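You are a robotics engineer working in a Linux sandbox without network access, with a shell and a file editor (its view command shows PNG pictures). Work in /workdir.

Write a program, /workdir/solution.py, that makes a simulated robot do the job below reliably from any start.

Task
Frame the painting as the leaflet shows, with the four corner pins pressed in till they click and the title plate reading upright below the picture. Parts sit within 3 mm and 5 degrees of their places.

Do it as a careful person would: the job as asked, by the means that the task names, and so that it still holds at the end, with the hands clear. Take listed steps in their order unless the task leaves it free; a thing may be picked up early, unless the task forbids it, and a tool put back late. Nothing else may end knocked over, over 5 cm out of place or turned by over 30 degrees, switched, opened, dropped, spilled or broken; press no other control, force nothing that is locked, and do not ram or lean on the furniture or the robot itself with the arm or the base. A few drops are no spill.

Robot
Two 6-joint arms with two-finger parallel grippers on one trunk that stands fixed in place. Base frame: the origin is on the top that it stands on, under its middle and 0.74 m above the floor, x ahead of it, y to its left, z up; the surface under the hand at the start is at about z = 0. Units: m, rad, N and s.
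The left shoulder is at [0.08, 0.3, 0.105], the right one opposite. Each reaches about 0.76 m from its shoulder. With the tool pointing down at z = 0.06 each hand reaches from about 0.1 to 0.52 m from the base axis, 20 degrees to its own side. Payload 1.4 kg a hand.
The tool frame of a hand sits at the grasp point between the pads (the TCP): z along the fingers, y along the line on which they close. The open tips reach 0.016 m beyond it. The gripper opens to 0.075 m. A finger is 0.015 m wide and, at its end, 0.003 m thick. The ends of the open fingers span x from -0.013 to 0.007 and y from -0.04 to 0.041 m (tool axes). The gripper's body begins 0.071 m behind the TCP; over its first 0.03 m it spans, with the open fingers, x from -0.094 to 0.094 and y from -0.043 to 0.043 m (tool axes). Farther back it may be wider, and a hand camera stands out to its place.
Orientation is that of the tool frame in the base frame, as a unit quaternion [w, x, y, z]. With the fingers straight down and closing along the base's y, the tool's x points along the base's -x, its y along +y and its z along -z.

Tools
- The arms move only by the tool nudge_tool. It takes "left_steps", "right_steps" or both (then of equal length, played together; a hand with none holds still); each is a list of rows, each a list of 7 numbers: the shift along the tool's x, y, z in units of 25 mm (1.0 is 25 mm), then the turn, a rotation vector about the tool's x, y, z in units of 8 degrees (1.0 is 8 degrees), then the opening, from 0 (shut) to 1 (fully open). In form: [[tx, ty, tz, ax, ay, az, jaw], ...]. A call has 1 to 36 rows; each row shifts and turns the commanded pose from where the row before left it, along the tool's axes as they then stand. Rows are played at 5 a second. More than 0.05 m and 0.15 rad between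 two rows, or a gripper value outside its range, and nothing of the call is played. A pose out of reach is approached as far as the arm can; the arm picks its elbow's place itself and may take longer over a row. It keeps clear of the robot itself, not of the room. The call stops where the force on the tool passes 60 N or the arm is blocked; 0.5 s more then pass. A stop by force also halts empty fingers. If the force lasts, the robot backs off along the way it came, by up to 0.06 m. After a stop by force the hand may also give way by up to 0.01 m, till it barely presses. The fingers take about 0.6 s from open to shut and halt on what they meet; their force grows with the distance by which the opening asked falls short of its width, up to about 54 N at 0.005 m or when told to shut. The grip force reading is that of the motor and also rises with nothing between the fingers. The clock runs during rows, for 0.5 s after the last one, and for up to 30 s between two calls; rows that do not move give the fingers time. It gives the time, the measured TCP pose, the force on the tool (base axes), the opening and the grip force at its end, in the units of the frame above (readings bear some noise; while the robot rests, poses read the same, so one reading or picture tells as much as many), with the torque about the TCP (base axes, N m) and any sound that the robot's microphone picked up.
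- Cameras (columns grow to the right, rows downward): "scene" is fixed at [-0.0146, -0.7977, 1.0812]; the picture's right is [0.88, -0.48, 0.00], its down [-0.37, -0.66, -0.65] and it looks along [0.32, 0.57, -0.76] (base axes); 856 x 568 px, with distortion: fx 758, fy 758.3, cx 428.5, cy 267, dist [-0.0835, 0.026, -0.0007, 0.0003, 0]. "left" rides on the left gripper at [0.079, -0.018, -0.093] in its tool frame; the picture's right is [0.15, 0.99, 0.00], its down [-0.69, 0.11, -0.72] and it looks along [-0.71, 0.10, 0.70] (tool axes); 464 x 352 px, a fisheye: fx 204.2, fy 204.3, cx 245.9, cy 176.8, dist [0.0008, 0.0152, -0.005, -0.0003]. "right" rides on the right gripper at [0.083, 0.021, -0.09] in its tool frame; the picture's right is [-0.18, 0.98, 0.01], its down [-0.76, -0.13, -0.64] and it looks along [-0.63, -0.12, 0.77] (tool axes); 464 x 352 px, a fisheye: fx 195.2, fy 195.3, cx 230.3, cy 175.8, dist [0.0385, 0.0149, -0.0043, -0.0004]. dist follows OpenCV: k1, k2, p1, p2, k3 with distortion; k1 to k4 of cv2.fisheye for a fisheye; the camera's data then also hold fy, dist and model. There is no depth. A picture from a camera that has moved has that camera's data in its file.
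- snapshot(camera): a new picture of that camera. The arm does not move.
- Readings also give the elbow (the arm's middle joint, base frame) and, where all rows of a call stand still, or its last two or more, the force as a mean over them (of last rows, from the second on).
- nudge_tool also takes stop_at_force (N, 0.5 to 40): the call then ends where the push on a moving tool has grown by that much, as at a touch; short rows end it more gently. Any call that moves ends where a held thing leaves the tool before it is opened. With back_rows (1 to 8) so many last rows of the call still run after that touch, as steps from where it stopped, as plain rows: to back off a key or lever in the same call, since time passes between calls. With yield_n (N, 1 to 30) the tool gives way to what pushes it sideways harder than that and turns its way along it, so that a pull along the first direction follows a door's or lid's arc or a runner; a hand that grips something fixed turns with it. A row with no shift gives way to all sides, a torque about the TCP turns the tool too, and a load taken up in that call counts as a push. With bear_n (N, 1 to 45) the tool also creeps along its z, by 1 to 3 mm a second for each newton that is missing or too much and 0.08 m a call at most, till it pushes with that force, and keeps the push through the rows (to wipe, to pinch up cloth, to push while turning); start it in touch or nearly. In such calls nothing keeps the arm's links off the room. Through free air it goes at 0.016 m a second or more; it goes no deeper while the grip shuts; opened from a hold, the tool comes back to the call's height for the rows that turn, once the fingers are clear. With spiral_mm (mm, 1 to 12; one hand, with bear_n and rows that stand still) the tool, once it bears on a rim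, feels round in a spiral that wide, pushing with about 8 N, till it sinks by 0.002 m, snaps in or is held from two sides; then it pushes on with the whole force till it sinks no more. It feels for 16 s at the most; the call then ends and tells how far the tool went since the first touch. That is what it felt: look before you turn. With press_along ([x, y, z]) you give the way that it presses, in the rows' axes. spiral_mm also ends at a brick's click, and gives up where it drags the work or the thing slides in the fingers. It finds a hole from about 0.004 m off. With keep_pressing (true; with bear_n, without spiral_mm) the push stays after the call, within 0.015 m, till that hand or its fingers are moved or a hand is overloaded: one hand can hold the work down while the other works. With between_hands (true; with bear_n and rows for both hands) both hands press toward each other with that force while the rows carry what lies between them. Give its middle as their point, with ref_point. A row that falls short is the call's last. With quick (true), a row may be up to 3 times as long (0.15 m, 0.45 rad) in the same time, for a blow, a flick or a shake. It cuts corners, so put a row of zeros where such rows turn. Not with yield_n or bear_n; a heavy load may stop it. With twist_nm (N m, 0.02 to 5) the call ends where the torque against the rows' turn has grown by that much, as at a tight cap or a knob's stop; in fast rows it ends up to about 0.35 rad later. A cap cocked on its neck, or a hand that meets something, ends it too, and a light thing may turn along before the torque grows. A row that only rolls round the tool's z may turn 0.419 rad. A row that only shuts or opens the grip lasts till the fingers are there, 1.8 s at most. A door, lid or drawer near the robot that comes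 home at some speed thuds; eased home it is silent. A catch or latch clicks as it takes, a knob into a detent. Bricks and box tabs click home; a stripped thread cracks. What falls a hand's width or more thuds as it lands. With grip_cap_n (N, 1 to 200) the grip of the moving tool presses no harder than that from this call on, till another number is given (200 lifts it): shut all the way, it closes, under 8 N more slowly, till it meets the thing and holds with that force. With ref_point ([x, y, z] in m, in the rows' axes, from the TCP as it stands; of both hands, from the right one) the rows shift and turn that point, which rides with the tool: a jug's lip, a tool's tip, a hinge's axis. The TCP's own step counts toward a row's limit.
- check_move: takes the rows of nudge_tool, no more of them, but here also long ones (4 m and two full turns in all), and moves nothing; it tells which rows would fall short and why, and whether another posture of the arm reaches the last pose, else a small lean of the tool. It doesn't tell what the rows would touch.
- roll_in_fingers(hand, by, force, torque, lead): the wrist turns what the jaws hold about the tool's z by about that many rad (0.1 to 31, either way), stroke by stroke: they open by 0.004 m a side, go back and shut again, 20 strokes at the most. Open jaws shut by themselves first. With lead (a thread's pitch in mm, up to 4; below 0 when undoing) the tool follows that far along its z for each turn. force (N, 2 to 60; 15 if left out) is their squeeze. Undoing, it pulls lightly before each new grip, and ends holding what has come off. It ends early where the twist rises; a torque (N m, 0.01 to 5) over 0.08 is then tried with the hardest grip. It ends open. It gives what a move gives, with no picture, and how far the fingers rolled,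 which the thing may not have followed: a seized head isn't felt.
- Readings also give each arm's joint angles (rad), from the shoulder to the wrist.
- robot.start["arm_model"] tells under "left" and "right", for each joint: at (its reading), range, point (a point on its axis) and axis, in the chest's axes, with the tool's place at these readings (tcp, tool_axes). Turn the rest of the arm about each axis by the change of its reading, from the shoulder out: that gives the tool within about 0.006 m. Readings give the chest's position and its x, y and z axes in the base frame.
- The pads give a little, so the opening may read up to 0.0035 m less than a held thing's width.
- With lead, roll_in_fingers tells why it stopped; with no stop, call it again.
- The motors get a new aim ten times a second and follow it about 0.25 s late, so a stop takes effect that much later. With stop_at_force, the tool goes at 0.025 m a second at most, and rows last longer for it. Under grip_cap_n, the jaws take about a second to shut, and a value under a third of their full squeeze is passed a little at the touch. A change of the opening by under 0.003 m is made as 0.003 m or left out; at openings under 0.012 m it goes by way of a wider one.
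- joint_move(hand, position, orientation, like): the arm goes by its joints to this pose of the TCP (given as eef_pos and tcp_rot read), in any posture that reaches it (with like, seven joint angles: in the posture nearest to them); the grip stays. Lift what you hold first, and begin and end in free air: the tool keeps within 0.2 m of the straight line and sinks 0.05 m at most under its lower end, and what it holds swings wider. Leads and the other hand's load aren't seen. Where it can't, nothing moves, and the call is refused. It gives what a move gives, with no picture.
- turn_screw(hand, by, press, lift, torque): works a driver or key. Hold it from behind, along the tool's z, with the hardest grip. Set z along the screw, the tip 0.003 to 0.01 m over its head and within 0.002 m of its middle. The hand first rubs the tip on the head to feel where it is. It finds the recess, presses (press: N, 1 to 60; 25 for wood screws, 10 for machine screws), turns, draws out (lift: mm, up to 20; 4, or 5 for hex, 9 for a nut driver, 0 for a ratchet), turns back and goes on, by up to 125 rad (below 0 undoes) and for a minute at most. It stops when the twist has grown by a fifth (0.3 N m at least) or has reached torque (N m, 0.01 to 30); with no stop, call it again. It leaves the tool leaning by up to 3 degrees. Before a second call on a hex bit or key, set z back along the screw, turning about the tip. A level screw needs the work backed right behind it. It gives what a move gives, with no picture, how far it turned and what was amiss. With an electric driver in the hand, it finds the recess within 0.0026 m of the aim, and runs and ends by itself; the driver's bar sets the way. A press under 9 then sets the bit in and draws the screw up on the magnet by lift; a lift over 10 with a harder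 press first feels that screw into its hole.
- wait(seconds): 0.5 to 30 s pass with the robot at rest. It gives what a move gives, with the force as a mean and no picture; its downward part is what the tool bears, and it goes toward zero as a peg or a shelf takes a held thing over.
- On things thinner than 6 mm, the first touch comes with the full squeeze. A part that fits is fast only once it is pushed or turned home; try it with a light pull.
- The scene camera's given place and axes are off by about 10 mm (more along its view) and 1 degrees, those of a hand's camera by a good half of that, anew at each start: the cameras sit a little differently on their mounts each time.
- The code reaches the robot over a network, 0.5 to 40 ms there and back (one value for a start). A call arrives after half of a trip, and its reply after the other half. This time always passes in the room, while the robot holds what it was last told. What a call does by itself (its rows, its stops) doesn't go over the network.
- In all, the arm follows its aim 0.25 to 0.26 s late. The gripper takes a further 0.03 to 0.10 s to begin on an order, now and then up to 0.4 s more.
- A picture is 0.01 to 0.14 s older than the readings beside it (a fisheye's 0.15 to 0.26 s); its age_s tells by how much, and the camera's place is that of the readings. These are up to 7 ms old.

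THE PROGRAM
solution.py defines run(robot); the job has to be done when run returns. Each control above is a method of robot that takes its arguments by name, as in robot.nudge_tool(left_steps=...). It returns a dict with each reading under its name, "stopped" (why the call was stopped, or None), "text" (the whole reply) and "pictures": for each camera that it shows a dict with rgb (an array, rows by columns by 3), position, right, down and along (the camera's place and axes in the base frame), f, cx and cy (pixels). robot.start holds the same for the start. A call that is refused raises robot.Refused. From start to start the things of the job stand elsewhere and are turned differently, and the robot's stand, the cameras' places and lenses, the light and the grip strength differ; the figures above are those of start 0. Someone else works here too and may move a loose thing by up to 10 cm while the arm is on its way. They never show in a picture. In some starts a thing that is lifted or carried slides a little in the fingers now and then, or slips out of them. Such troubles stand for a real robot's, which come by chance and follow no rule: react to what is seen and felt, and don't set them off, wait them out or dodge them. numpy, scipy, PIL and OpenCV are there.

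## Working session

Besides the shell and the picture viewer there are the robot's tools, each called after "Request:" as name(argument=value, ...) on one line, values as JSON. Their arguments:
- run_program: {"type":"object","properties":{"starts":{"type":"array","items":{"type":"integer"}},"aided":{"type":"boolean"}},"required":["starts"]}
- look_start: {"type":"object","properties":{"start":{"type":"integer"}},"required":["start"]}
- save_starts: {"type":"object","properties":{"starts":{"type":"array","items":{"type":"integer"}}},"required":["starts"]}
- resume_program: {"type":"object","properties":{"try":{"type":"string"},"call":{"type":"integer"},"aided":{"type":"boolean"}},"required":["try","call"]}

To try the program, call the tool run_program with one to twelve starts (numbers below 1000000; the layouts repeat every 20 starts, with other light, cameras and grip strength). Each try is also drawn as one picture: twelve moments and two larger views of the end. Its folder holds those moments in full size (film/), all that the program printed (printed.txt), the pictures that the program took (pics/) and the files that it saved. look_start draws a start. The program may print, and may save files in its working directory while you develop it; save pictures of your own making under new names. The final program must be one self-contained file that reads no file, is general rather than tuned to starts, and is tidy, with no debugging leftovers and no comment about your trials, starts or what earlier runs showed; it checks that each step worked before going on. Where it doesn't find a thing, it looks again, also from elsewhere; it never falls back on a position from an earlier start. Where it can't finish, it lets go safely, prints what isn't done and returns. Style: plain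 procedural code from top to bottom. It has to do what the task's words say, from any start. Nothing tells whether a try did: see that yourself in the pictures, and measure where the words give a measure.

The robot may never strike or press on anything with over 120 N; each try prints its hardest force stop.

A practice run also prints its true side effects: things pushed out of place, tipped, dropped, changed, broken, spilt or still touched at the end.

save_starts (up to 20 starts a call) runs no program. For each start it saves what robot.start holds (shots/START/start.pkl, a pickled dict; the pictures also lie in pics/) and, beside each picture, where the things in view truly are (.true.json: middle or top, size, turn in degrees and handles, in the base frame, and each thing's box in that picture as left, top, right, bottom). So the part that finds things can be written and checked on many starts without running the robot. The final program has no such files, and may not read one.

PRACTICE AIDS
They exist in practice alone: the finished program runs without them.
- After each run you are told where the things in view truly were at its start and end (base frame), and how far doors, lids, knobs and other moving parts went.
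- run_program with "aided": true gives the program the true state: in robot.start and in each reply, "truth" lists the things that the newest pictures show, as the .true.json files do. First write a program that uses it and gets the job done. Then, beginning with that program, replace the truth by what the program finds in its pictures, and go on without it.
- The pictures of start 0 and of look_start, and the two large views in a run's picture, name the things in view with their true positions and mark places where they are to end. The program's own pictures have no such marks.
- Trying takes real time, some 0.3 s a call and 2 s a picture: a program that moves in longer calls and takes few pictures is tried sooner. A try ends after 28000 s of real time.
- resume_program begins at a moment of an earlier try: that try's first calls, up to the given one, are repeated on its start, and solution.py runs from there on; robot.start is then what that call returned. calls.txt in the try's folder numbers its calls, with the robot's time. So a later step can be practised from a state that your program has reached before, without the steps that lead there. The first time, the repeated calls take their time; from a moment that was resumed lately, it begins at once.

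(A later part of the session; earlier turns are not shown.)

View /workdir/v/a.png

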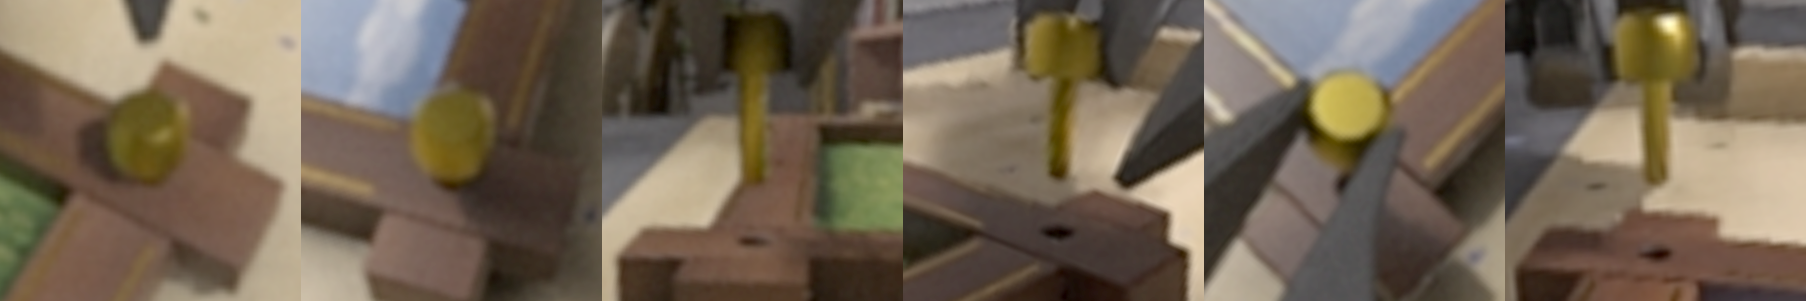

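```bash
cd /workdir && cat build.sh ed.py && wc -l src/* ex/* && ls runs | tail -5
```

```text
#!/bin/bash
# build.sh [experiment.py]: lib.py = all src; solution.py = lib (+ experiment)
cd /workdir; cat src/*.py > lib.py; cat lib.py $@ > solution.py; python3 -m py_compile solution.py
import re
def sub(f,a,b):
    f='src/'+f; s=open(f).read(); assert s.count(a)==1,(f,a,s.count(a)); open(f,'w').write(s.replace(a,b))
def fun(f,name,new):
    """replace top-level function `name` (with decorators) by text (may be empty)"""
    f='src/'+f; s=open(f).read()
    m=re.search(r'^(@\w+\n)?def '+name+r'\(.*?(?=^\S|\Z)',s,re.S|re.M); assert m,(f,name)
    end=m.end(); tail='\n\n' if end<len(s) else ''
    open(f,'w').write(s[:m.start()]+(new.strip('\n')+'\n'+tail if new else '')+s[end:])
    38 src/00_head.py
   174 src/10_geometry.py
   109 src/20_room.py
   141 src/30_motion.py
   255 src/40_vision.py
   146 src/50_painting.py
   114 src/55_calibrate.py
   138 src/58_parts.py
    37 src/59_holes.py
   127 src/60_survey.py
    86 src/62_looks.py
   141 src/70_grasps.py
   204 src/72_handling.py
   144 src/80_rails.py
    89 src/84_pins.py
    14 src/90_run.py
    11 ex/cal.py
    18 ex/close.py
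   100 ex/common.py
    28 ex/fine.py
    26 ex/fing.py
    13 ex/looks.py
    30 ex/pin1.py
    13 ex/pin2.py
    21 ex/pin3.py
    17 ex/pin4.py
    34 ex/rail1.py
    19 ex/rail2.py
    31 ex/rail3.py
    16 ex/rail4.py
    20 ex/rail5.py
    31 ex/rail6.py
    13 ex/rails.py
    12 ex/ramp.py
    10 ex/stair.py
     4 ex/tr.py
  2424 total
037_start2
038_start2
038_start4
039_start4
040_start4
```

```bash
cd /workdir && cat src/00_head.py src/10_geometry.py src/20_room.py
```

```text
"""Frame the painting: long rails, short rails, four corner pins, then the title plate."""
import math
from functools import lru_cache
from itertools import product
from types import SimpleNamespace

import cv2
import numpy as np
from scipy.spatial.distance import cdist
from scipy.spatial.transform import Rotation

DEG = np.pi / 180
UP = np.array([0.0, 0.0, 1.0])
DOWN = np.diag([-1.0, 1.0, -1.0, 1.0])
FULL_OPENING = 0.075


# The kit's sizes at scale 1 (m); the scale is measured. Heights count from the top of the painting's mount.
KIT = [("long rail", "long", 2), ("short rail", "short", 2), ("title plate", "plate", 1), ("corner pin", "pin", 4)]
CANVAS = np.array([0.119, 0.089])
CANVAS_TOP = 0.0038
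MOUNT = np.array([0.142, 0.112])
CORNER = np.array([0.132, 0.102])
BOARD = np.array([0.438, 0.164])
BOARD_TOP, TABLE_TOP = -0.009, -0.013
HOLE_RADIUS = 0.0035
SIGNS = [(-1, -1), (1, -1), (1, 1), (-1, 1)]
RAIL_HALF, RAIL_HEIGHT, NOTCH_HALF, OVERHANG, INLAY = 0.012, 0.018, 0.0125, 0.028, 0.0086
HEAD = [(0.0085, 0.0), (0.0085, 0.008), (0.007, 0.0105), (0.004, 0.0123), (0.001, 0.013)]
SHAFT = [(0.0026, 0.0), (0.0026, -0.0218), (0.0015, -0.023)]
PLATE = np.array([0.035, 0.008, 0.008])
PEG, PEG_PLACE, PEG_HOLE = [(0.0022, 0.0), (0.0022, -0.008), (0.0015, -0.009)], 0.024, 0.0027
FIXTURES = [((-0.142, -0.112, -0.02), (0.142, 0.112, 0.0)), ((-0.119, -0.089, -0.02), (0.119, 0.089, CANVAS_TOP)),
            ((-0.424, -0.012, -0.02), (-0.35, 0.012, 0.005)), ((0.36, -0.121, -0.02), (0.394, 0.121, 0.021))]
# A finger's sections: distance behind the tip, near and far edge along the hand's x, thickness.
FINGER_SECTIONS = [(0.0, 0.005, -0.005, 0.003), (0.003, 0.007, -0.008, 0.003), (0.008, 0.007, -0.012, 0.005),
                   (0.014, 0.007, -0.017, 0.006), (0.022, 0.007, -0.023, 0.008), (0.034, 0.007, -0.033, 0.012),
                   (0.05, 0.007, -0.05, 0.019), (0.07, 0.007, -0.085, 0.025), (0.085, 0.007, -0.093, 0.025)]
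# ---------------------------------------------------------------- poses and cameras

def rot(vector):
    return cv2.Rodrigues(np.asarray(vector, float))[0]


def rotvec(matrix):
    return Rotation.from_matrix(matrix[:3, :3]).as_rotvec()


def frame(place=(0, 0, 0), axes=None):
    pose = np.eye(4)
    pose[:3, 3] = place
    if axes is not None:
        pose[:3, :3] = axes
    return pose


def turn(x=0.0, y=0.0, z=0.0):
    return frame(axes=rot([x, y, z]))


def flat(x, y, z, yaw):
    return frame((x, y, z), rot([0, 0, yaw]))


def inv(pose):
    return frame(-pose[:3, :3].T @ pose[:3, 3], pose[:3, :3].T)


def put(pose, points):
    return np.asarray(points, float) @ pose[:3, :3].T + pose[:3, 3]


def nudged(pose, change):
    """The pose after a shift and a turn in its own axes."""
    return pose @ frame(change[:3], rot(change[3:6]))


def raised(pose, height):
    return frame((0, 0, height)) @ pose


def heading(pose):
    return np.arctan2(pose[1, 0], pose[0, 0])


def wrapped(angle, period=2 * np.pi):
    return (angle + period / 2) % period - period / 2


def norm(vectors):
    return np.linalg.norm(vectors, axis=-1)


def unit(vectors):
    return vectors / (norm(vectors)[..., None] + 1e-12)


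def within(points, half):
    return (np.abs(points[..., :2]) < half).all(-1)


def stated_pose(picture):
    """The camera's pose as the robot states it."""
    u, _, v = np.linalg.svd(np.array([picture["right"], picture["down"], picture["along"]]).T)
    return frame(picture["position"], u @ v)


def project(picture, points):
    """Pixels of points given in the camera's frame."""
    x, y, z = points[..., 0], points[..., 1], points[..., 2]
    k = picture["dist"]
    if picture["model"] == "fisheye":
        radius = np.hypot(x, y) + 1e-12
        angle = np.arctan2(radius, z)
        a = np.minimum(angle * angle, 2.5)
        gain = angle * (1 + a * (k[0] + a * (k[1] + a * (k[2] + a * k[3])))) / radius
        u, v = x * gain, y * gain
    else:
        x, y = x / np.maximum(z, 1e-3), y / np.maximum(z, 1e-3)
        a = np.minimum(x * x + y * y, 1.5)
        gain = 1 + a * (k[0] + a * (k[1] + a * k[4]))
        u = x * gain + 2 * k[2] * x * y + k[3] * (a + 2 * x * x)
        v = y * gain + k[2] * (a + 2 * y * y) + 2 * k[3] * x * y
    return np.stack([picture["cx"] + picture["f"] * u, picture["cy"] + picture["fy"] * v], -1)


def rays(picture, pixels):
    """Unit directions of pixels in the camera's frame."""
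    pixels = np.asarray(pixels, float)
    lens = np.array([[picture["f"], 0, picture["cx"]], [0, picture["fy"], picture["cy"]], [0, 0, 1]])
    undistort = cv2.fisheye.undistortPoints if picture["model"] == "fisheye" else cv2.undistortPoints
    plain = undistort(pixels.reshape(-1, 1, 2), lens, np.asarray(picture["dist"], float)).reshape(-1, 2)
    return unit(np.c_[plain, np.ones(len(plain))]).reshape(pixels.shape[:-1] + (3,))


# ---------------------------------------------------------------- arm kinematics
# Joints here are: swing, shoulder, elbow, wrist pitch, wrist side tilt and roll.

USED_JOINTS = [0, 1, 3, 4, 5, 6]


def make_arm(start, name):
    """Link lengths and joint ranges of one arm, from the robot's own model."""
    model = start["arm_model"][name]
    point = np.array(model["point"])[USED_JOINTS] + start["chest position"]
    axis = np.array(model["axis"])[USED_JOINTS]
    tool = frame(np.add(model["tcp"], start["chest position"]), np.array(model["tool_axes"]).T)
    wrist = point[4] + axis[4] * ((point[5] - point[4]) @ axis[4])
    ahead = np.cross(axis[1], UP)
    hand_ahead = axis[4] * np.sign(axis[4] @ ahead)
    hand_up = np.cross(hand_ahead, axis[1])
    arm = SimpleNamespace(
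        name=name, side=np.sign(point[0][1]), base=np.r_[point[0][:2], point[1][2]],
        shoulder=(point[1] - point[0]) @ ahead, upper=norm(point[2] - point[1]), fore=norm(point[3] - point[2]),
        drop=np.array([(wrist - point[3]) @ hand_ahead, 0, (wrist - point[3]) @ hand_up]),
        wrist=put(inv(tool), wrist), offset=np.zeros(6), stand=frame(), tip=frame((0, 0, 0.0155)), mount=None,
        aim=read_pose(start, name), jaw=start[name + "_opening"], held=None, cast=np.ones(3))
    arm.sense = np.sign([axis[0][2], 1, axis[2] @ axis[1], axis[3] @ axis[1], axis[4] @ hand_ahead, -axis[5] @ tool[:3, 2]])
    arm.zero = joints_of(arm, tool) - arm.sense * np.array(model["at"])[USED_JOINTS]
    arm.low, arm.high = arm.zero + np.sort(arm.sense * np.array(model["range"])[USED_JOINTS].T, axis=0)
    return arm


def read_pose(reply, name):
    w, x, y, z = reply[name + "_tcp_rot"]
    return frame(reply[name + "_eef_pos"], Rotation.from_quat([x, y, z, w]).as_matrix())


def joints_of(arm, tool):
    """Joint angles for a pose of the TCP; the elbow is straight where the pose is too far off."""
    x, y, z = put(tool, arm.wrist) - arm.base
    swing = math.atan2(y, x)
    axes = rot([0, 0, -swing]) @ tool[:3, :3] @ DOWN[:3, :3]
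    pitch = math.atan2(axes[0, 2], axes[2, 2])
    side = -math.asin(min(1.0, max(-1.0, axes[1, 2])))
    roll = math.atan2(axes[1, 0], axes[1, 1])
    out, _, up = np.array([math.hypot(x, y) - arm.shoulder, 0, z]) - rot([0, pitch, 0]) @ arm.drop
    bend = (out ** 2 + up ** 2 - arm.upper ** 2 - arm.fore ** 2) / (2 * arm.upper * arm.fore)
    elbow = math.acos(min(1.0, max(-1.0, bend)))
    shoulder = math.atan2(out, up) - math.atan2(arm.fore * math.sin(elbow), arm.upper + arm.fore * math.cos(elbow))
    return np.array([swing, shoulder, elbow, pitch - shoulder - elbow, side, roll])


def links_of(arm, joints):
    """Shoulder, elbow, wrist pitch joint and wrist centre."""
    swing, shoulder, elbow, wrist = joints[:4]
    steps = [[arm.shoulder, 0, 0], [arm.upper * math.sin(shoulder), 0, arm.upper * math.cos(shoulder)],
             [arm.fore * math.sin(shoulder + elbow), 0, arm.fore * math.cos(shoulder + elbow)],
             rot([0, shoulder + elbow + wrist, 0]) @ arm.drop]
    return np.cumsum(steps, axis=0) @ rot([0, 0, swing]).T + arm.base


def tool_of(arm, joints):
    axes = (rot([0, 0, joints[0]]) @ rot([0, joints[1] + joints[2] + joints[3], 0])
            @ rot([joints[4], 0, 0]) @ rot([0, 0, joints[5]]) @ DOWN[:3, :3])
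    return frame(links_of(arm, joints)[3] - axes @ arm.wrist, axes)


def hand_of(arm, joints):
    """Where the fingertips truly are when the motors read these joints."""
    return arm.stand @ tool_of(arm, joints + arm.offset) @ arm.tip


def joints_for(arm, hand):
    return joints_of(arm, inv(arm.stand) @ hand @ inv(arm.tip)) - arm.offset


def slack(arm, joints):
    """How far the nearest joint is from its end or the elbow from being stretched (rad)."""
    return min((joints - arm.low).min(), (arm.high - joints).min(), joints[2] - 0.3)


# ---------------------------------------------------------------- keeping clear of things

def block(pose, low, high):
    """An obstacle: a box between two corners given in the pose's frame."""
    low, high = np.array(low, float), np.array(high, float)
    return inv(pose @ frame((low + high) / 2)), (high - low) / 2


def distance_to(obstacle, points):
    over = np.abs(put(obstacle[0], points)) - obstacle[1]
    return norm(np.maximum(over, 0)) + np.minimum(over.max(-1), 0)


def gap(balls, obstacles):
    """The least room between balls (x, y, z, radius) and obstacles."""
    return min([(distance_to(o, balls[:, :3]) - balls[:, 3]).min() for o in obstacles], default=1.0)


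def moved(pose, balls):
    return np.c_[put(pose, balls[:, :3]), balls[:, 3]]


@lru_cache
def hand_balls(opening):
    """Fingers and gripper body as balls in the hand's frame, whose origin lies between the fingertips."""
    balls = []
    for back, near, far, thick in FINGER_SECTIONS:
        for x, side in product(np.linspace(near - thick / 2, far + thick / 2, 4), (-1, 1)):
            balls.append([x, side * (opening + thick) / 2, -max(back, thick / 2, -1.1 * x), thick / 2])
    balls += [[x, y, -0.105, 0.014] for x in (-0.005, -0.043, -0.081) for y in (-0.03, 0.0, 0.03)]
    balls += [[-0.044, 0, -back, 0.032] for back in (0.13, 0.17)]
    return np.array(balls)


def hand_shape(arm, opening):
    camera = put(arm.mount, (0, 0, -0.016))
    stalk = np.linspace(camera, [-0.044, 0, -0.135], 5)[1:4]
    return np.vstack([hand_balls(round(opening, 3)), np.c_[stalk, [0.008] * 3], np.r_[camera, 0.017]])


def link_balls(arm, joints):
    shoulder, elbow, pitch, wrist = put(arm.stand, links_of(arm, joints + arm.offset))
    motor = wrist + 0.045 * rot([0, 0, joints[0]]) @ rot([0, joints[1:4].sum(), 0])[:, 0]
    centres = np.vstack([np.linspace(shoulder, elbow, 6), np.linspace(elbow, pitch, 6)[1:], wrist, motor])
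    return np.c_[centres, np.full(len(centres), 0.04)]


def leaflet(job):
    return block(job.board @ frame((0, 0.17, TABLE_TOP)) @ turn(x=-35 * DEG), (-0.211, 0, 0), (0.211, 0.025, 0.33))


def furniture(job):
    """What stands about and has to be given a wide berth: leaflet, wall, shelves, the robot's mast and the arms' feet."""
    things = [leaflet(job),
              block(flat(*job.board[:3, 3], -np.pi / 2), (-2, 0.37, -1), (2, 1, 1)),
              block(job.board, (-1, -0.3, -1), (-0.62, 1, 1)),
              block(frame(), (-0.2, -0.06, -0.1), (0.06, 0.06, 0.9))]
    return things + [block(frame(arm.base), (-0.05, -0.04, -0.2), (0.042, 0.04, 0.0)) for arm in job.arms]


def fixtures(job):
    """The painting and the two holder blocks on the board."""
    return [block(pose, np.multiply(low, job.scale), np.multiply(high, job.scale))
            for pose, (low, high) in zip([job.painting] * 2 + [job.board] * 2, FIXTURES)]


def floors(job):
    return [block(job.board, np.r_[-BOARD, -0.1] * job.scale, np.r_[BOARD, BOARD_TOP] * job.scale),
            block(job.board, (-2, -2, -0.5), (2, 2, TABLE_TOP * job.scale))]


def clutter(job, but=None):
    """Fixtures, a margin over the canvas, and all parts that lie somewhere."""
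    lying = [part for part in job.parts if part is not but and part.pose is not None and part.grip is None]
    canvas = block(job.painting, np.r_[-CANVAS, 0] * job.scale, np.r_[CANVAS, CANVAS_TOP + 0.0018] * job.scale)
    return fixtures(job) + [canvas] + [block(part.pose, low * job.scale, high * job.scale)
                                       for part in lying for low, high in part.boxes]


def part_balls(job, part):
    """A part as balls in its own frame."""
    balls = []
    for low, high in part.boxes:
        radius = np.sort(high - low)[1] / 2
        inset = np.minimum(radius, (high - low) / 2)
        count = 2 + int(norm(high - low - 2 * inset) / max(radius, 0.006))
        balls += [[*centre, radius] for centre in np.linspace(low + inset, high - inset, count)]
    return np.array(balls) * job.scale


def other(job, arm):
    return job.arms[arm is job.arms[0]]


def elbow_room(job, arm, joints, opening, load=None, alone=False):
    """The room that the arm and its load have from the furniture and from the robot itself."""
    shape = hand_shape(arm, opening) if load is None else np.vstack([hand_shape(arm, opening), load])
    hand, links = moved(hand_of(arm, joints), shape), link_balls(arm, joints)
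    mate = other(job, arm)
    theirs = np.vstack([link_balls(mate, mate.joints), moved(hand_now(mate), hand_shape(mate, mate.jaw)[::-3])])
    mine = np.vstack([hand, links[4:]])
    apart = [(cdist(a[:, :3], b[:, :3]) - a[:, 3, None] - b[:, 3]).min() for a, b in ((mine, theirs), (hand, links[:6]))]
    return min(gap(mine, furniture(job)), 1.0 if alone else apart[0] - 0.015, apart[1])


def load_of(job, arm):
    return None if arm.held is None else moved(arm.held.grip, part_balls(job, arm.held))
```

```bash
cd /workdir && cat src/30_motion.py src/40_vision.py
```

```text
# ---------------------------------------------------------------- moving

class Trouble(Exception):
    """A step did not work out."""


def hand_now(arm):
    return hand_of(arm, arm.joints)


def take_readings(job, reply):
    for arm in job.arms:
        arm.joints = arm.zero + arm.sense * np.array(reply[arm.name + "_joint angles"])[USED_JOINTS]
        arm.opening = reply[arm.name + "_opening"]
        arm.force = np.array(reply.get(arm.name + "_mean force", reply[arm.name + "_wrist_force"]))


def play(job, arm, path, jaw=None, **options):
    """Command a list of postures, one a row. Returns the robot's reply, with "cut" set if it ended early."""
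    arm.jaw = min(max(arm.jaw if jaw is None else jaw, 0.0), FULL_OPENING)
    rows = []
    for joints in path:
        goal = tool_of(arm, joints)
        shift, spin = (goal - arm.aim)[:3, 3], rotvec(inv(arm.aim) @ goal)
        count = 1 + int(max(norm(shift) / 0.045, norm(spin) / 0.14))
        for i in range(count):
            axes = arm.aim[:3, :3] @ rot(spin * i / count)
            rows.append(np.r_[shift @ axes / count / 0.025, spin / count / (8 * DEG), arm.jaw / FULL_OPENING].tolist())
        arm.aim = goal
    for first in range(0, len(rows), 36):
        reply = job.robot.nudge_tool(**{arm.name + "_steps": rows[first:first + 36]}, **options)
        take_readings(job, reply)
        reply["cut"] = bool(reply["stopped"]) or "out of reach" in reply["text"]
        if reply["cut"] or "bear_n" in options:
            arm.aim = tool_of(arm, arm.joints)
            break
    return reply


def aimed(arm):
    return joints_of(arm, arm.aim)


def set_jaw(job, arm, opening, **options):
    play(job, arm, [aimed(arm)] * 3, opening, **options)


def line(arm, start, goal, step=0.012):
    """Postures along a straight line between two poses of the hand."""
    spin = rotvec(inv(start) @ goal)
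    count = 1 + int(max(norm((goal - start)[:3, 3]), 0.15 * norm(spin)) / step)
    return [joints_for(arm, frame(start[:3, 3] * (1 - t) + goal[:3, 3] * t, start[:3, :3] @ rot(spin * t)))
            for t in np.linspace(0, 1, count + 1)[1:]]


def glide(job, arm, goal, step=0.012, **options):
    """Move the hand in a straight line from where it truly is, allowing for the lag by which it trails its command."""
    lag = aimed(arm) - arm.joints
    return play(job, arm, [joints + lag for joints in line(arm, hand_now(arm), goal, step)], **options)


def shift(job, arm, by, step=0.012, **options):
    """Move the hand's command by a vector without turning it."""
    start = hand_of(arm, aimed(arm))
    return play(job, arm, line(arm, start, frame(by) @ start, step), **options)


def steer(job, arm, point, target, tolerance, tries):
    """Bring a point of the hand to a target in free air, by the readings. Tells whether it got there."""
    for attempt in range(tries + 1):
        miss = target - put(hand_now(arm), point)
        if norm(miss * [1, 1, 0.7]) < tolerance:
            return True
        if attempt == tries or attempt and arm.force[2] > 12:
            return False
        shift(job, arm, miss * (0.5 if attempt else 0.8), 0.006)


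def swing(arm, start, goal, arch):
    """Postures eased from one to another, with the shoulder lifting the hand by an arch on the way."""
    a, b = tool_of(arm, start), tool_of(arm, goal)
    turning = max(norm(rotvec(inv(a) @ b)), np.abs(goal - start).max(), 2 * arch)
    count = 2 + int(max(norm((a - b)[:3, 3]) / 0.028, turning / 0.09))
    t = (1 - np.cos(np.linspace(0, np.pi, count + 1)[1:, None])) / 2
    path = start + (goal - start) * t
    path[:, 1] -= arch * 2 * np.sqrt(t * (1 - t))[:, 0]
    return list(np.clip(path, arm.low + 0.02, arm.high - 0.02))


def is_free(job, arm, path):
    """Whether a path keeps a safe distance from everything; near its ends, as much as they do."""
    load, things = load_of(job, arm), clutter(job) + floors(job)
    opening = max(arm.jaw, arm.opening)
    shape = hand_shape(arm, opening) if load is None else np.vstack([hand_shape(arm, opening), load])

    def room(joints):
        return np.array([gap(moved(hand_of(arm, joints), shape), things), elbow_room(job, arm, joints, opening, load)])

    ends = [(joints, room(joints) - 0.004) for joints in (path[0], path[-1])]
    return all((room(joints) >= np.min([[0.025] * 2] + [had + 0.03 * np.abs(joints - end).max() for end, had in ends], axis=0)).all()
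               for joints in path[2::4] + path[::4] + path[1::2])


def posture(arm, bearing, radius, height, lean=0.0, roll=0.0):
    """Joints that put the fingertips at a bearing and radius from the arm's foot, leaning outward."""
    return joints_for(arm, flat(*arm.base[:2], height, bearing) @ frame((radius, 0, 0)) @ turn(y=-lean) @ turn(z=roll) @ DOWN)


def find_way(job, arm, goal):
    """A path through free air to a posture, or None."""
    start = aimed(arm)
    for attempt in range(150):
        stops = [start, goal]
        for share in ([], [0.5], [0.0, 1.0])[(attempt > 3) + (attempt > 50)]:
            near = start + (goal - start) * share
            via = posture(arm, near[0], *job.dice.uniform([0.25, 0.1, 0.1], [0.42, 0.18, 0.4]), near[5])
            stops.insert(-1, np.clip(via + job.dice.normal(size=6) * [0.25, 0, 0, 0, 0.2, 0.6], arm.low + 0.05, arm.high - 0.05))
        path = [joints for a, b in zip(stops, stops[1:]) for joints in swing(arm, a, b, 0.1 * (attempt % 4))]
        if is_free(job, arm, [start] + path):
            return path + [goal]
    return None


def follow(job, arm, path, jaw=None):
    if path is None:
        raise Trouble(f"the {arm.name} arm has no free way")
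    reply = play(job, arm, path, jaw)
    if reply["cut"]:
        raise Trouble(f"the {arm.name} arm was held up: {reply['stopped'] or 'out of reach'}")


def travel(job, arm, goal, jaw=None):
    follow(job, arm, find_way(job, arm, goal), jaw)


def park(job, arm):
    goal = posture(arm, arm.side * 25 * DEG, 0.27, 0.16, 0.25)
    if np.abs(goal - arm.joints).max() > 0.05:
        travel(job, arm, goal)


# ---------------------------------------------------------------- pictures

def make_view(job, name, picture):
    """A picture with the best known pose of its camera, and the part of it that the robot leaves clear."""
    arm = next((arm for arm in job.arms if arm.name == name), None)
    rgb = np.float32(picture["rgb"] / (1 if arm is None else arm.cast))
    view = SimpleNamespace(picture=picture, rgb=rgb, log=np.log(rgb + 10), arm=arm, pose=stated_pose(picture))
    if arm is None:
        view.clear = np.ones(rgb.shape[:2], np.uint8)
    else:
        view.joints, view.pose = arm.joints, hand_now(arm) @ arm.mount
        view.clear = hand_mask(arm, picture, arm.opening)
    for mate in job.arms:
        if mate is not arm:
            blot(view.clear, picture, inv(view.pose) @ hand_now(mate), hand_solids(mate.opening))
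            balls = np.vstack([link_balls(mate, mate.joints), moved(hand_now(mate), hand_shape(mate, 0)[-6:])])
            blot(view.clear, picture, inv(view.pose), [ball[:3] + ball[3] * np.array(list(product((-0.8, 0.8), repeat=3))) for ball in balls])
    view.clear[:2] = view.clear[-2:] = view.clear[:, :2] = view.clear[:, -2:] = 0
    return view


def hand_solids(opening):
    """The gripper as convex pieces, each given by its corners."""
    solids = [list(product((0.007, -0.093), (y, y + 0.025), (-0.083, -0.13))) for y in (-0.05, -0.025, 0, 0.025)]
    for side, pair in product((-1, 1), zip(FINGER_SECTIONS, FINGER_SECTIONS[1:])):
        solids.append([(x, side * (opening / 2 + y), -back) for back, near, far, thick in pair
                       for x in (near, far) for y in (0, thick)])
    return solids


def blot(clear, picture, pose, solids):
    for solid in solids:
        corners = put(pose, solid)
        if (unit(corners)[:, 2] > 0.3).any():
            hull = cv2.convexHull(np.int32(project(picture, corners) * 16))
            cv2.fillConvexPoly(clear, hull, 0, shift=4)
            cv2.polylines(clear, [hull], True, 0, 2, shift=4)


def hand_mask(arm, picture, opening):
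    """The part of a hand camera's picture that neither the lens's rim nor the gripper hides."""
    height, width = picture["rgb"].shape[:2]
    clear = cv2.circle(np.zeros((height, width), np.uint8), (int(picture["cx"]), int(picture["cy"])), width // 2 - 10, 1, -1)
    blot(clear, picture, inv(arm.mount), hand_solids(opening))
    return clear


def look(job, name):
    return make_view(job, name, job.robot.snapshot(camera=name)["pictures"][name])


def from_above(eye, target):
    return unit(eye - target)[2]


def unblocked(eye, points, balls):
    """Which points have none of the balls between them and the eye."""
    way, centres = unit(points - eye), balls[:, :3] - eye
    along = way @ centres.T
    return ~((norm(centres) ** 2 - along ** 2 < (balls[:, 3] + 0.002) ** 2) & (along > 0) & (along < norm(points - eye)[:, None])).any(1)


def go_and_look(job, arm, points, distance, liking=from_above, height=0.06):
    """Bring a hand's camera to where it sees the points well, the first one above all. Returns a view or None."""
    picture = arm.lens
    blank = SimpleNamespace(picture=picture, clear=cv2.erode(hand_mask(arm, picture, FULL_OPENING), np.ones((21, 21)), borderValue=0))
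    bearing = math.atan2(*(points[0] - arm.base)[1::-1])
    mate, options = other(job, arm), []
    theirs = np.vstack([link_balls(mate, mate.joints), moved(hand_now(mate), hand_shape(mate, mate.opening))])
    for lean, side, roll, x, y, away in job.dice.uniform([-0.5, -1, -2, -0.4, -0.5, 0.9], [0.9, 1, 2, 0.4, 0.1, 1.5], (1200, 6)):
        hand = flat(*points[0], bearing) @ turn(y=-lean) @ turn(x=side) @ turn(z=roll) @ DOWN
        hand = hand @ frame(-put(arm.mount, unit(np.array([x, y, 1])) * distance * away))
        joints = joints_for(arm, hand)
        if slack(arm, joints) > 0.08:
            blank.pose = hand @ arm.mount
            cost = 0.4 * away + 0.03 * np.abs(joints - arm.joints).max()
            seen = in_sight(blank, points) & unblocked(blank.pose[:3, 3], points, theirs)
            options.append((2 * seen.mean() + liking(blank.pose[:3, 3], points[0]) - cost, joints, hand))
    shape, things, ways = hand_shape(arm, FULL_OPENING), clutter(job), 0
    for _, joints, hand in sorted(options, key=lambda option: -option[0]):
        balls = moved(hand, shape)
        if gap(balls, floors(job)) > height and gap(balls, things) > 0.02 and elbow_room(job, arm, joints, FULL_OPENING) > 0.025:
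            path, ways = find_way(job, arm, joints), ways + 1
            if path is not None:
                follow(job, arm, path, FULL_OPENING)
                return look(job, arm.name)
            if ways == 3:
                break
    return None


def pixels(view, points):
    return project(view.picture, put(inv(view.pose), points))


def sample(image, at):
    """The image's values at any array of pixel positions."""
    count = at.size // 2
    padded = np.zeros((count // 128 + 1, 128, 2), np.float32)
    padded.reshape(-1, 2)[:count] = at.reshape(-1, 2)
    values = cv2.remap(image, padded, None, cv2.INTER_LINEAR).reshape((-1,) + image.shape[2:])
    return values[:count].reshape(at.shape[:-1] + image.shape[2:])


def in_sight(view, points):
    return sample(view.clear, pixels(view, points)) > 0


def on_plane(view, at, pose):
    """Where the rays through pixels meet the pose's x-y plane, in that pose's frame."""
    camera = inv(pose) @ view.pose
    way = rays(view.picture, at) @ camera[:3, :3].T
    return camera[:3, 3] - way * (camera[2, 3] / np.minimum(way[..., 2:], -1e-3))


def grid(half, cell):
    """Points of a flat grid round the origin; x runs along the columns, y along the rows."""
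    x, y = np.meshgrid(*[np.arange(-round(h / cell), round(h / cell) + 1) * cell for h in half])
    return np.stack([x, y, 0 * x], -1)


def blur(image, sigma):
    return cv2.GaussianBlur(np.float32(image), (0, 0), sigma)


def hues(log):
    """Redness and yellowness, which shadows leave nearly alone."""
    return np.stack([log[..., 0] - log[..., 1], log[..., 1] - log[..., 2]], -1)


def warmth(log):
    return log @ np.float32([1, -0.7, -0.3])


def brass(log):
    """Yellowness that is neither that of red wood nor that of green grass."""
    red = log[..., 0] - log[..., 1]
    return log[..., 1] - log[..., 2] - 0.8 * red + 4 * np.minimum(red + 0.04, 0)


def solve(residuals, count, steps=6):
    """Robust Gauss-Newton. residuals(x) gives (measured, prior) terms in units of their expected error."""
    x = np.zeros(count)
    for i in range(steps):
        measured, prior = residuals(x)
        both = np.r_[measured, prior]
        slope = np.stack([np.concatenate(residuals(x + 1e-6 * e)) - both for e in np.eye(count)], 1) / 1e-6
        spread = max(1.5, 1.5 * np.median(np.abs(measured))) if len(measured) and i < steps - 2 else 1.5
        weight = np.r_[1 / (1 + (measured / spread) ** 2), np.ones(len(prior))]
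        normal = slope.T @ (slope * weight[:, None])
        x = x - np.linalg.solve(normal, slope.T @ (both * weight))
    return x, normal


# ---------------------------------------------------------------- fitting outlines
# An outline is an array of rows: point, direction along the edge, direction across it and the kind of edge.

ANY_STEP, WARMER, BRIGHTER, GOLD_LINE, LESS_GOLD = range(5)


def edge(a, b, across, kind, spacing=0.004):
    a, b = np.array(a, float), np.array(b, float)
    count = max(2, int(norm(b - a) / spacing))
    points = a + (b - a) * (np.arange(count)[:, None] + 0.5) / count
    return np.c_[points, np.tile(np.r_[unit(b - a), across, kind], (count, 1))]


def rim(centre, radius, kind=BRIGHTER, count=16):
    angle = np.arange(count) * 2 * np.pi / count
    out = np.c_[np.cos(angle), np.sin(angle), 0 * angle]
    return np.c_[centre + radius * out, np.cross(UP, out), out, np.full(count, kind)]


def edge_strength(before, middle, after, level, kind):
    """How much colours sampled across an edge look like its kind. The first axis runs over the edge's points."""
    strength = np.zeros(before.shape[:-1], np.float32)
    for which in np.unique(kind):
        rows = kind == which
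        if which in (ANY_STEP, BRIGHTER):
            rise = (after[rows] - before[rows]) / (level[rows] + 10)
            strength[rows] = 0.6 * (norm(rise) / np.sqrt(3) if which == ANY_STEP else rise.mean(-1))
        elif which == GOLD_LINE:
            strength[rows] = np.log((middle[rows] + 10) / ((before[rows] + after[rows]) / 2 + 10)) @ np.float32([0, 1.5, -0.75])
        else:
            a, b = np.log(before[rows] + 10), np.log(after[rows] + 10)
            strength[rows] = 1.2 * warmth(b - a) if which == WARMER else 0.8 * (brass(a) - brass(b))
            strength[rows] += (0.25 if which == WARMER else 0.08) * abs(b - a)[..., 1]
    return strength


def edges_in(view, pose, outline):
    """The outline's points that are in sight, their kinds, their pixels and steps across them of a pixel or a millimetre."""
    outline = outline[in_sight(view, put(pose, outline[:, :3]))]
    points = outline[:, :3]
    at = pixels(view, put(pose, points))
    normal = unit(pixels(view, put(pose, points + 1e-4 * outline[:, 3:6])) - at)[:, ::-1] * [1, -1]
    normal[((pixels(view, put(pose, points + 1e-4 * outline[:, 6:9])) - at) * normal).sum(1) < 0] *= -1
    step = np.maximum(1, 0.0008 * view.picture["f"] / norm(put(pose, points) - view.pose[:3, 3]))
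    return points, outline[:, 9], at, normal * step[:, None]


def trace(view, pose, outline, reach):
    """Search the picture across each edge point. Returns points, normals, pixels found and how many were in sight."""
    points, kind, at, normal = edges_in(view, pose, outline)
    offsets = np.arange(-reach - 1.5, reach + 1.6, 0.5)
    strip = at[:, None] + offsets[:, None] * normal[:, None]
    rgb = np.mean([sample(view.rgb, strip + k * normal[:, None, ::-1] * [1, -1]) for k in (-1, 0, 1)], axis=0)
    strength = edge_strength(rgb[:, :-4], rgb[:, 2:-2], rgb[:, 4:], rgb.mean(1, keepdims=True), kind)
    best = (strength[:, 1:-1] * (1 - 0.4 * (offsets[3:-3] / reach) ** 2)).argmax(1) + 1
    before, peak, after = (strength[np.arange(len(at)), best + k] for k in (-1, 0, 1))
    found = at + normal * (offsets[best + 2] + 0.25 * (after - before) / np.maximum(2 * peak - before - after, 1e-6))[:, None]
    good = (peak > 0.03) & (peak >= before) & (peak >= after) & (sample(view.clear, found) > 0)
    return points[good], (normal / norm(normal)[:, None] ** 2)[good], found[good], len(at)


def search(dice, views, pose, outline_for, leeway, rounds):
    """Try many poses round a guess and keep the one whose outline lies on the clearest edges. Returns it and its score."""
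    total = np.zeros(6)
    for _ in range(rounds):
        changes = dice.normal(size=(250, 6)) * 10 ** dice.uniform(-1, 0.2, (250, 1)) * (dice.uniform(size=(250, 6)) < 0.4) * leeway
        changes[0] = 0
        strengths = [np.zeros((5, len(changes)))]
        for view in views:
            points, kind, _, normal = edges_in(view, pose, outline_for(put(inv(pose), view.pose[:3, 3])))
            tried = points[:, None] + changes[:, :3] + np.cross(changes[:, 3:], points[:, None])
            at = project(view.picture, np.float32(put(inv(view.pose) @ pose, tried)))
            before, middle, after = (sample(view.rgb, at + k * normal[:, None]) for k in (-1.5, 0, 1.5))
            strengths.append(np.tanh(edge_strength(before, middle, after, middle, kind) / 0.15) * sample(view.clear, at))
        scores = np.vstack(strengths).mean(0) - 0.004 * (((total + changes) / leeway) ** 2).sum(1)
        pose, total = nudged(pose, changes[scores.argmax()]), total + changes[scores.argmax()]
    return pose, scores.max()


def fit(views, pose, outline_for, leeway, reaches, expected=None):
    """Fit a thing's pose to its edges in the views. leeway is the expected error of each of its six freedoms.

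    Returns the pose and the share of the outline in sight that was found where it should be.
    """
    first = pose if expected is None else expected
    for reach in reaches:
        traces = [trace(view, pose, outline_for(put(inv(pose), view.pose[:3, 3])), reach) for view in views]

        def residuals(change):
            tried = nudged(pose, change)
            off = inv(first) @ tried
            misses = [((pixels(view, put(tried, points)) - found) * normal).sum(1)
                      for view, (points, normal, found, _) in zip(views, traces)]
            return np.concatenate(misses) / (0.15 * reach), np.r_[off[:3, 3], rotvec(off)] / leeway

        change, _ = solve(residuals, 6)
        misses = np.abs(residuals(change)[0]) * 0.15 * reach
        pose = nudged(pose, change)
    return pose, (misses < 0.8).sum() / max(20, sum(t[3] for t in traces))
```

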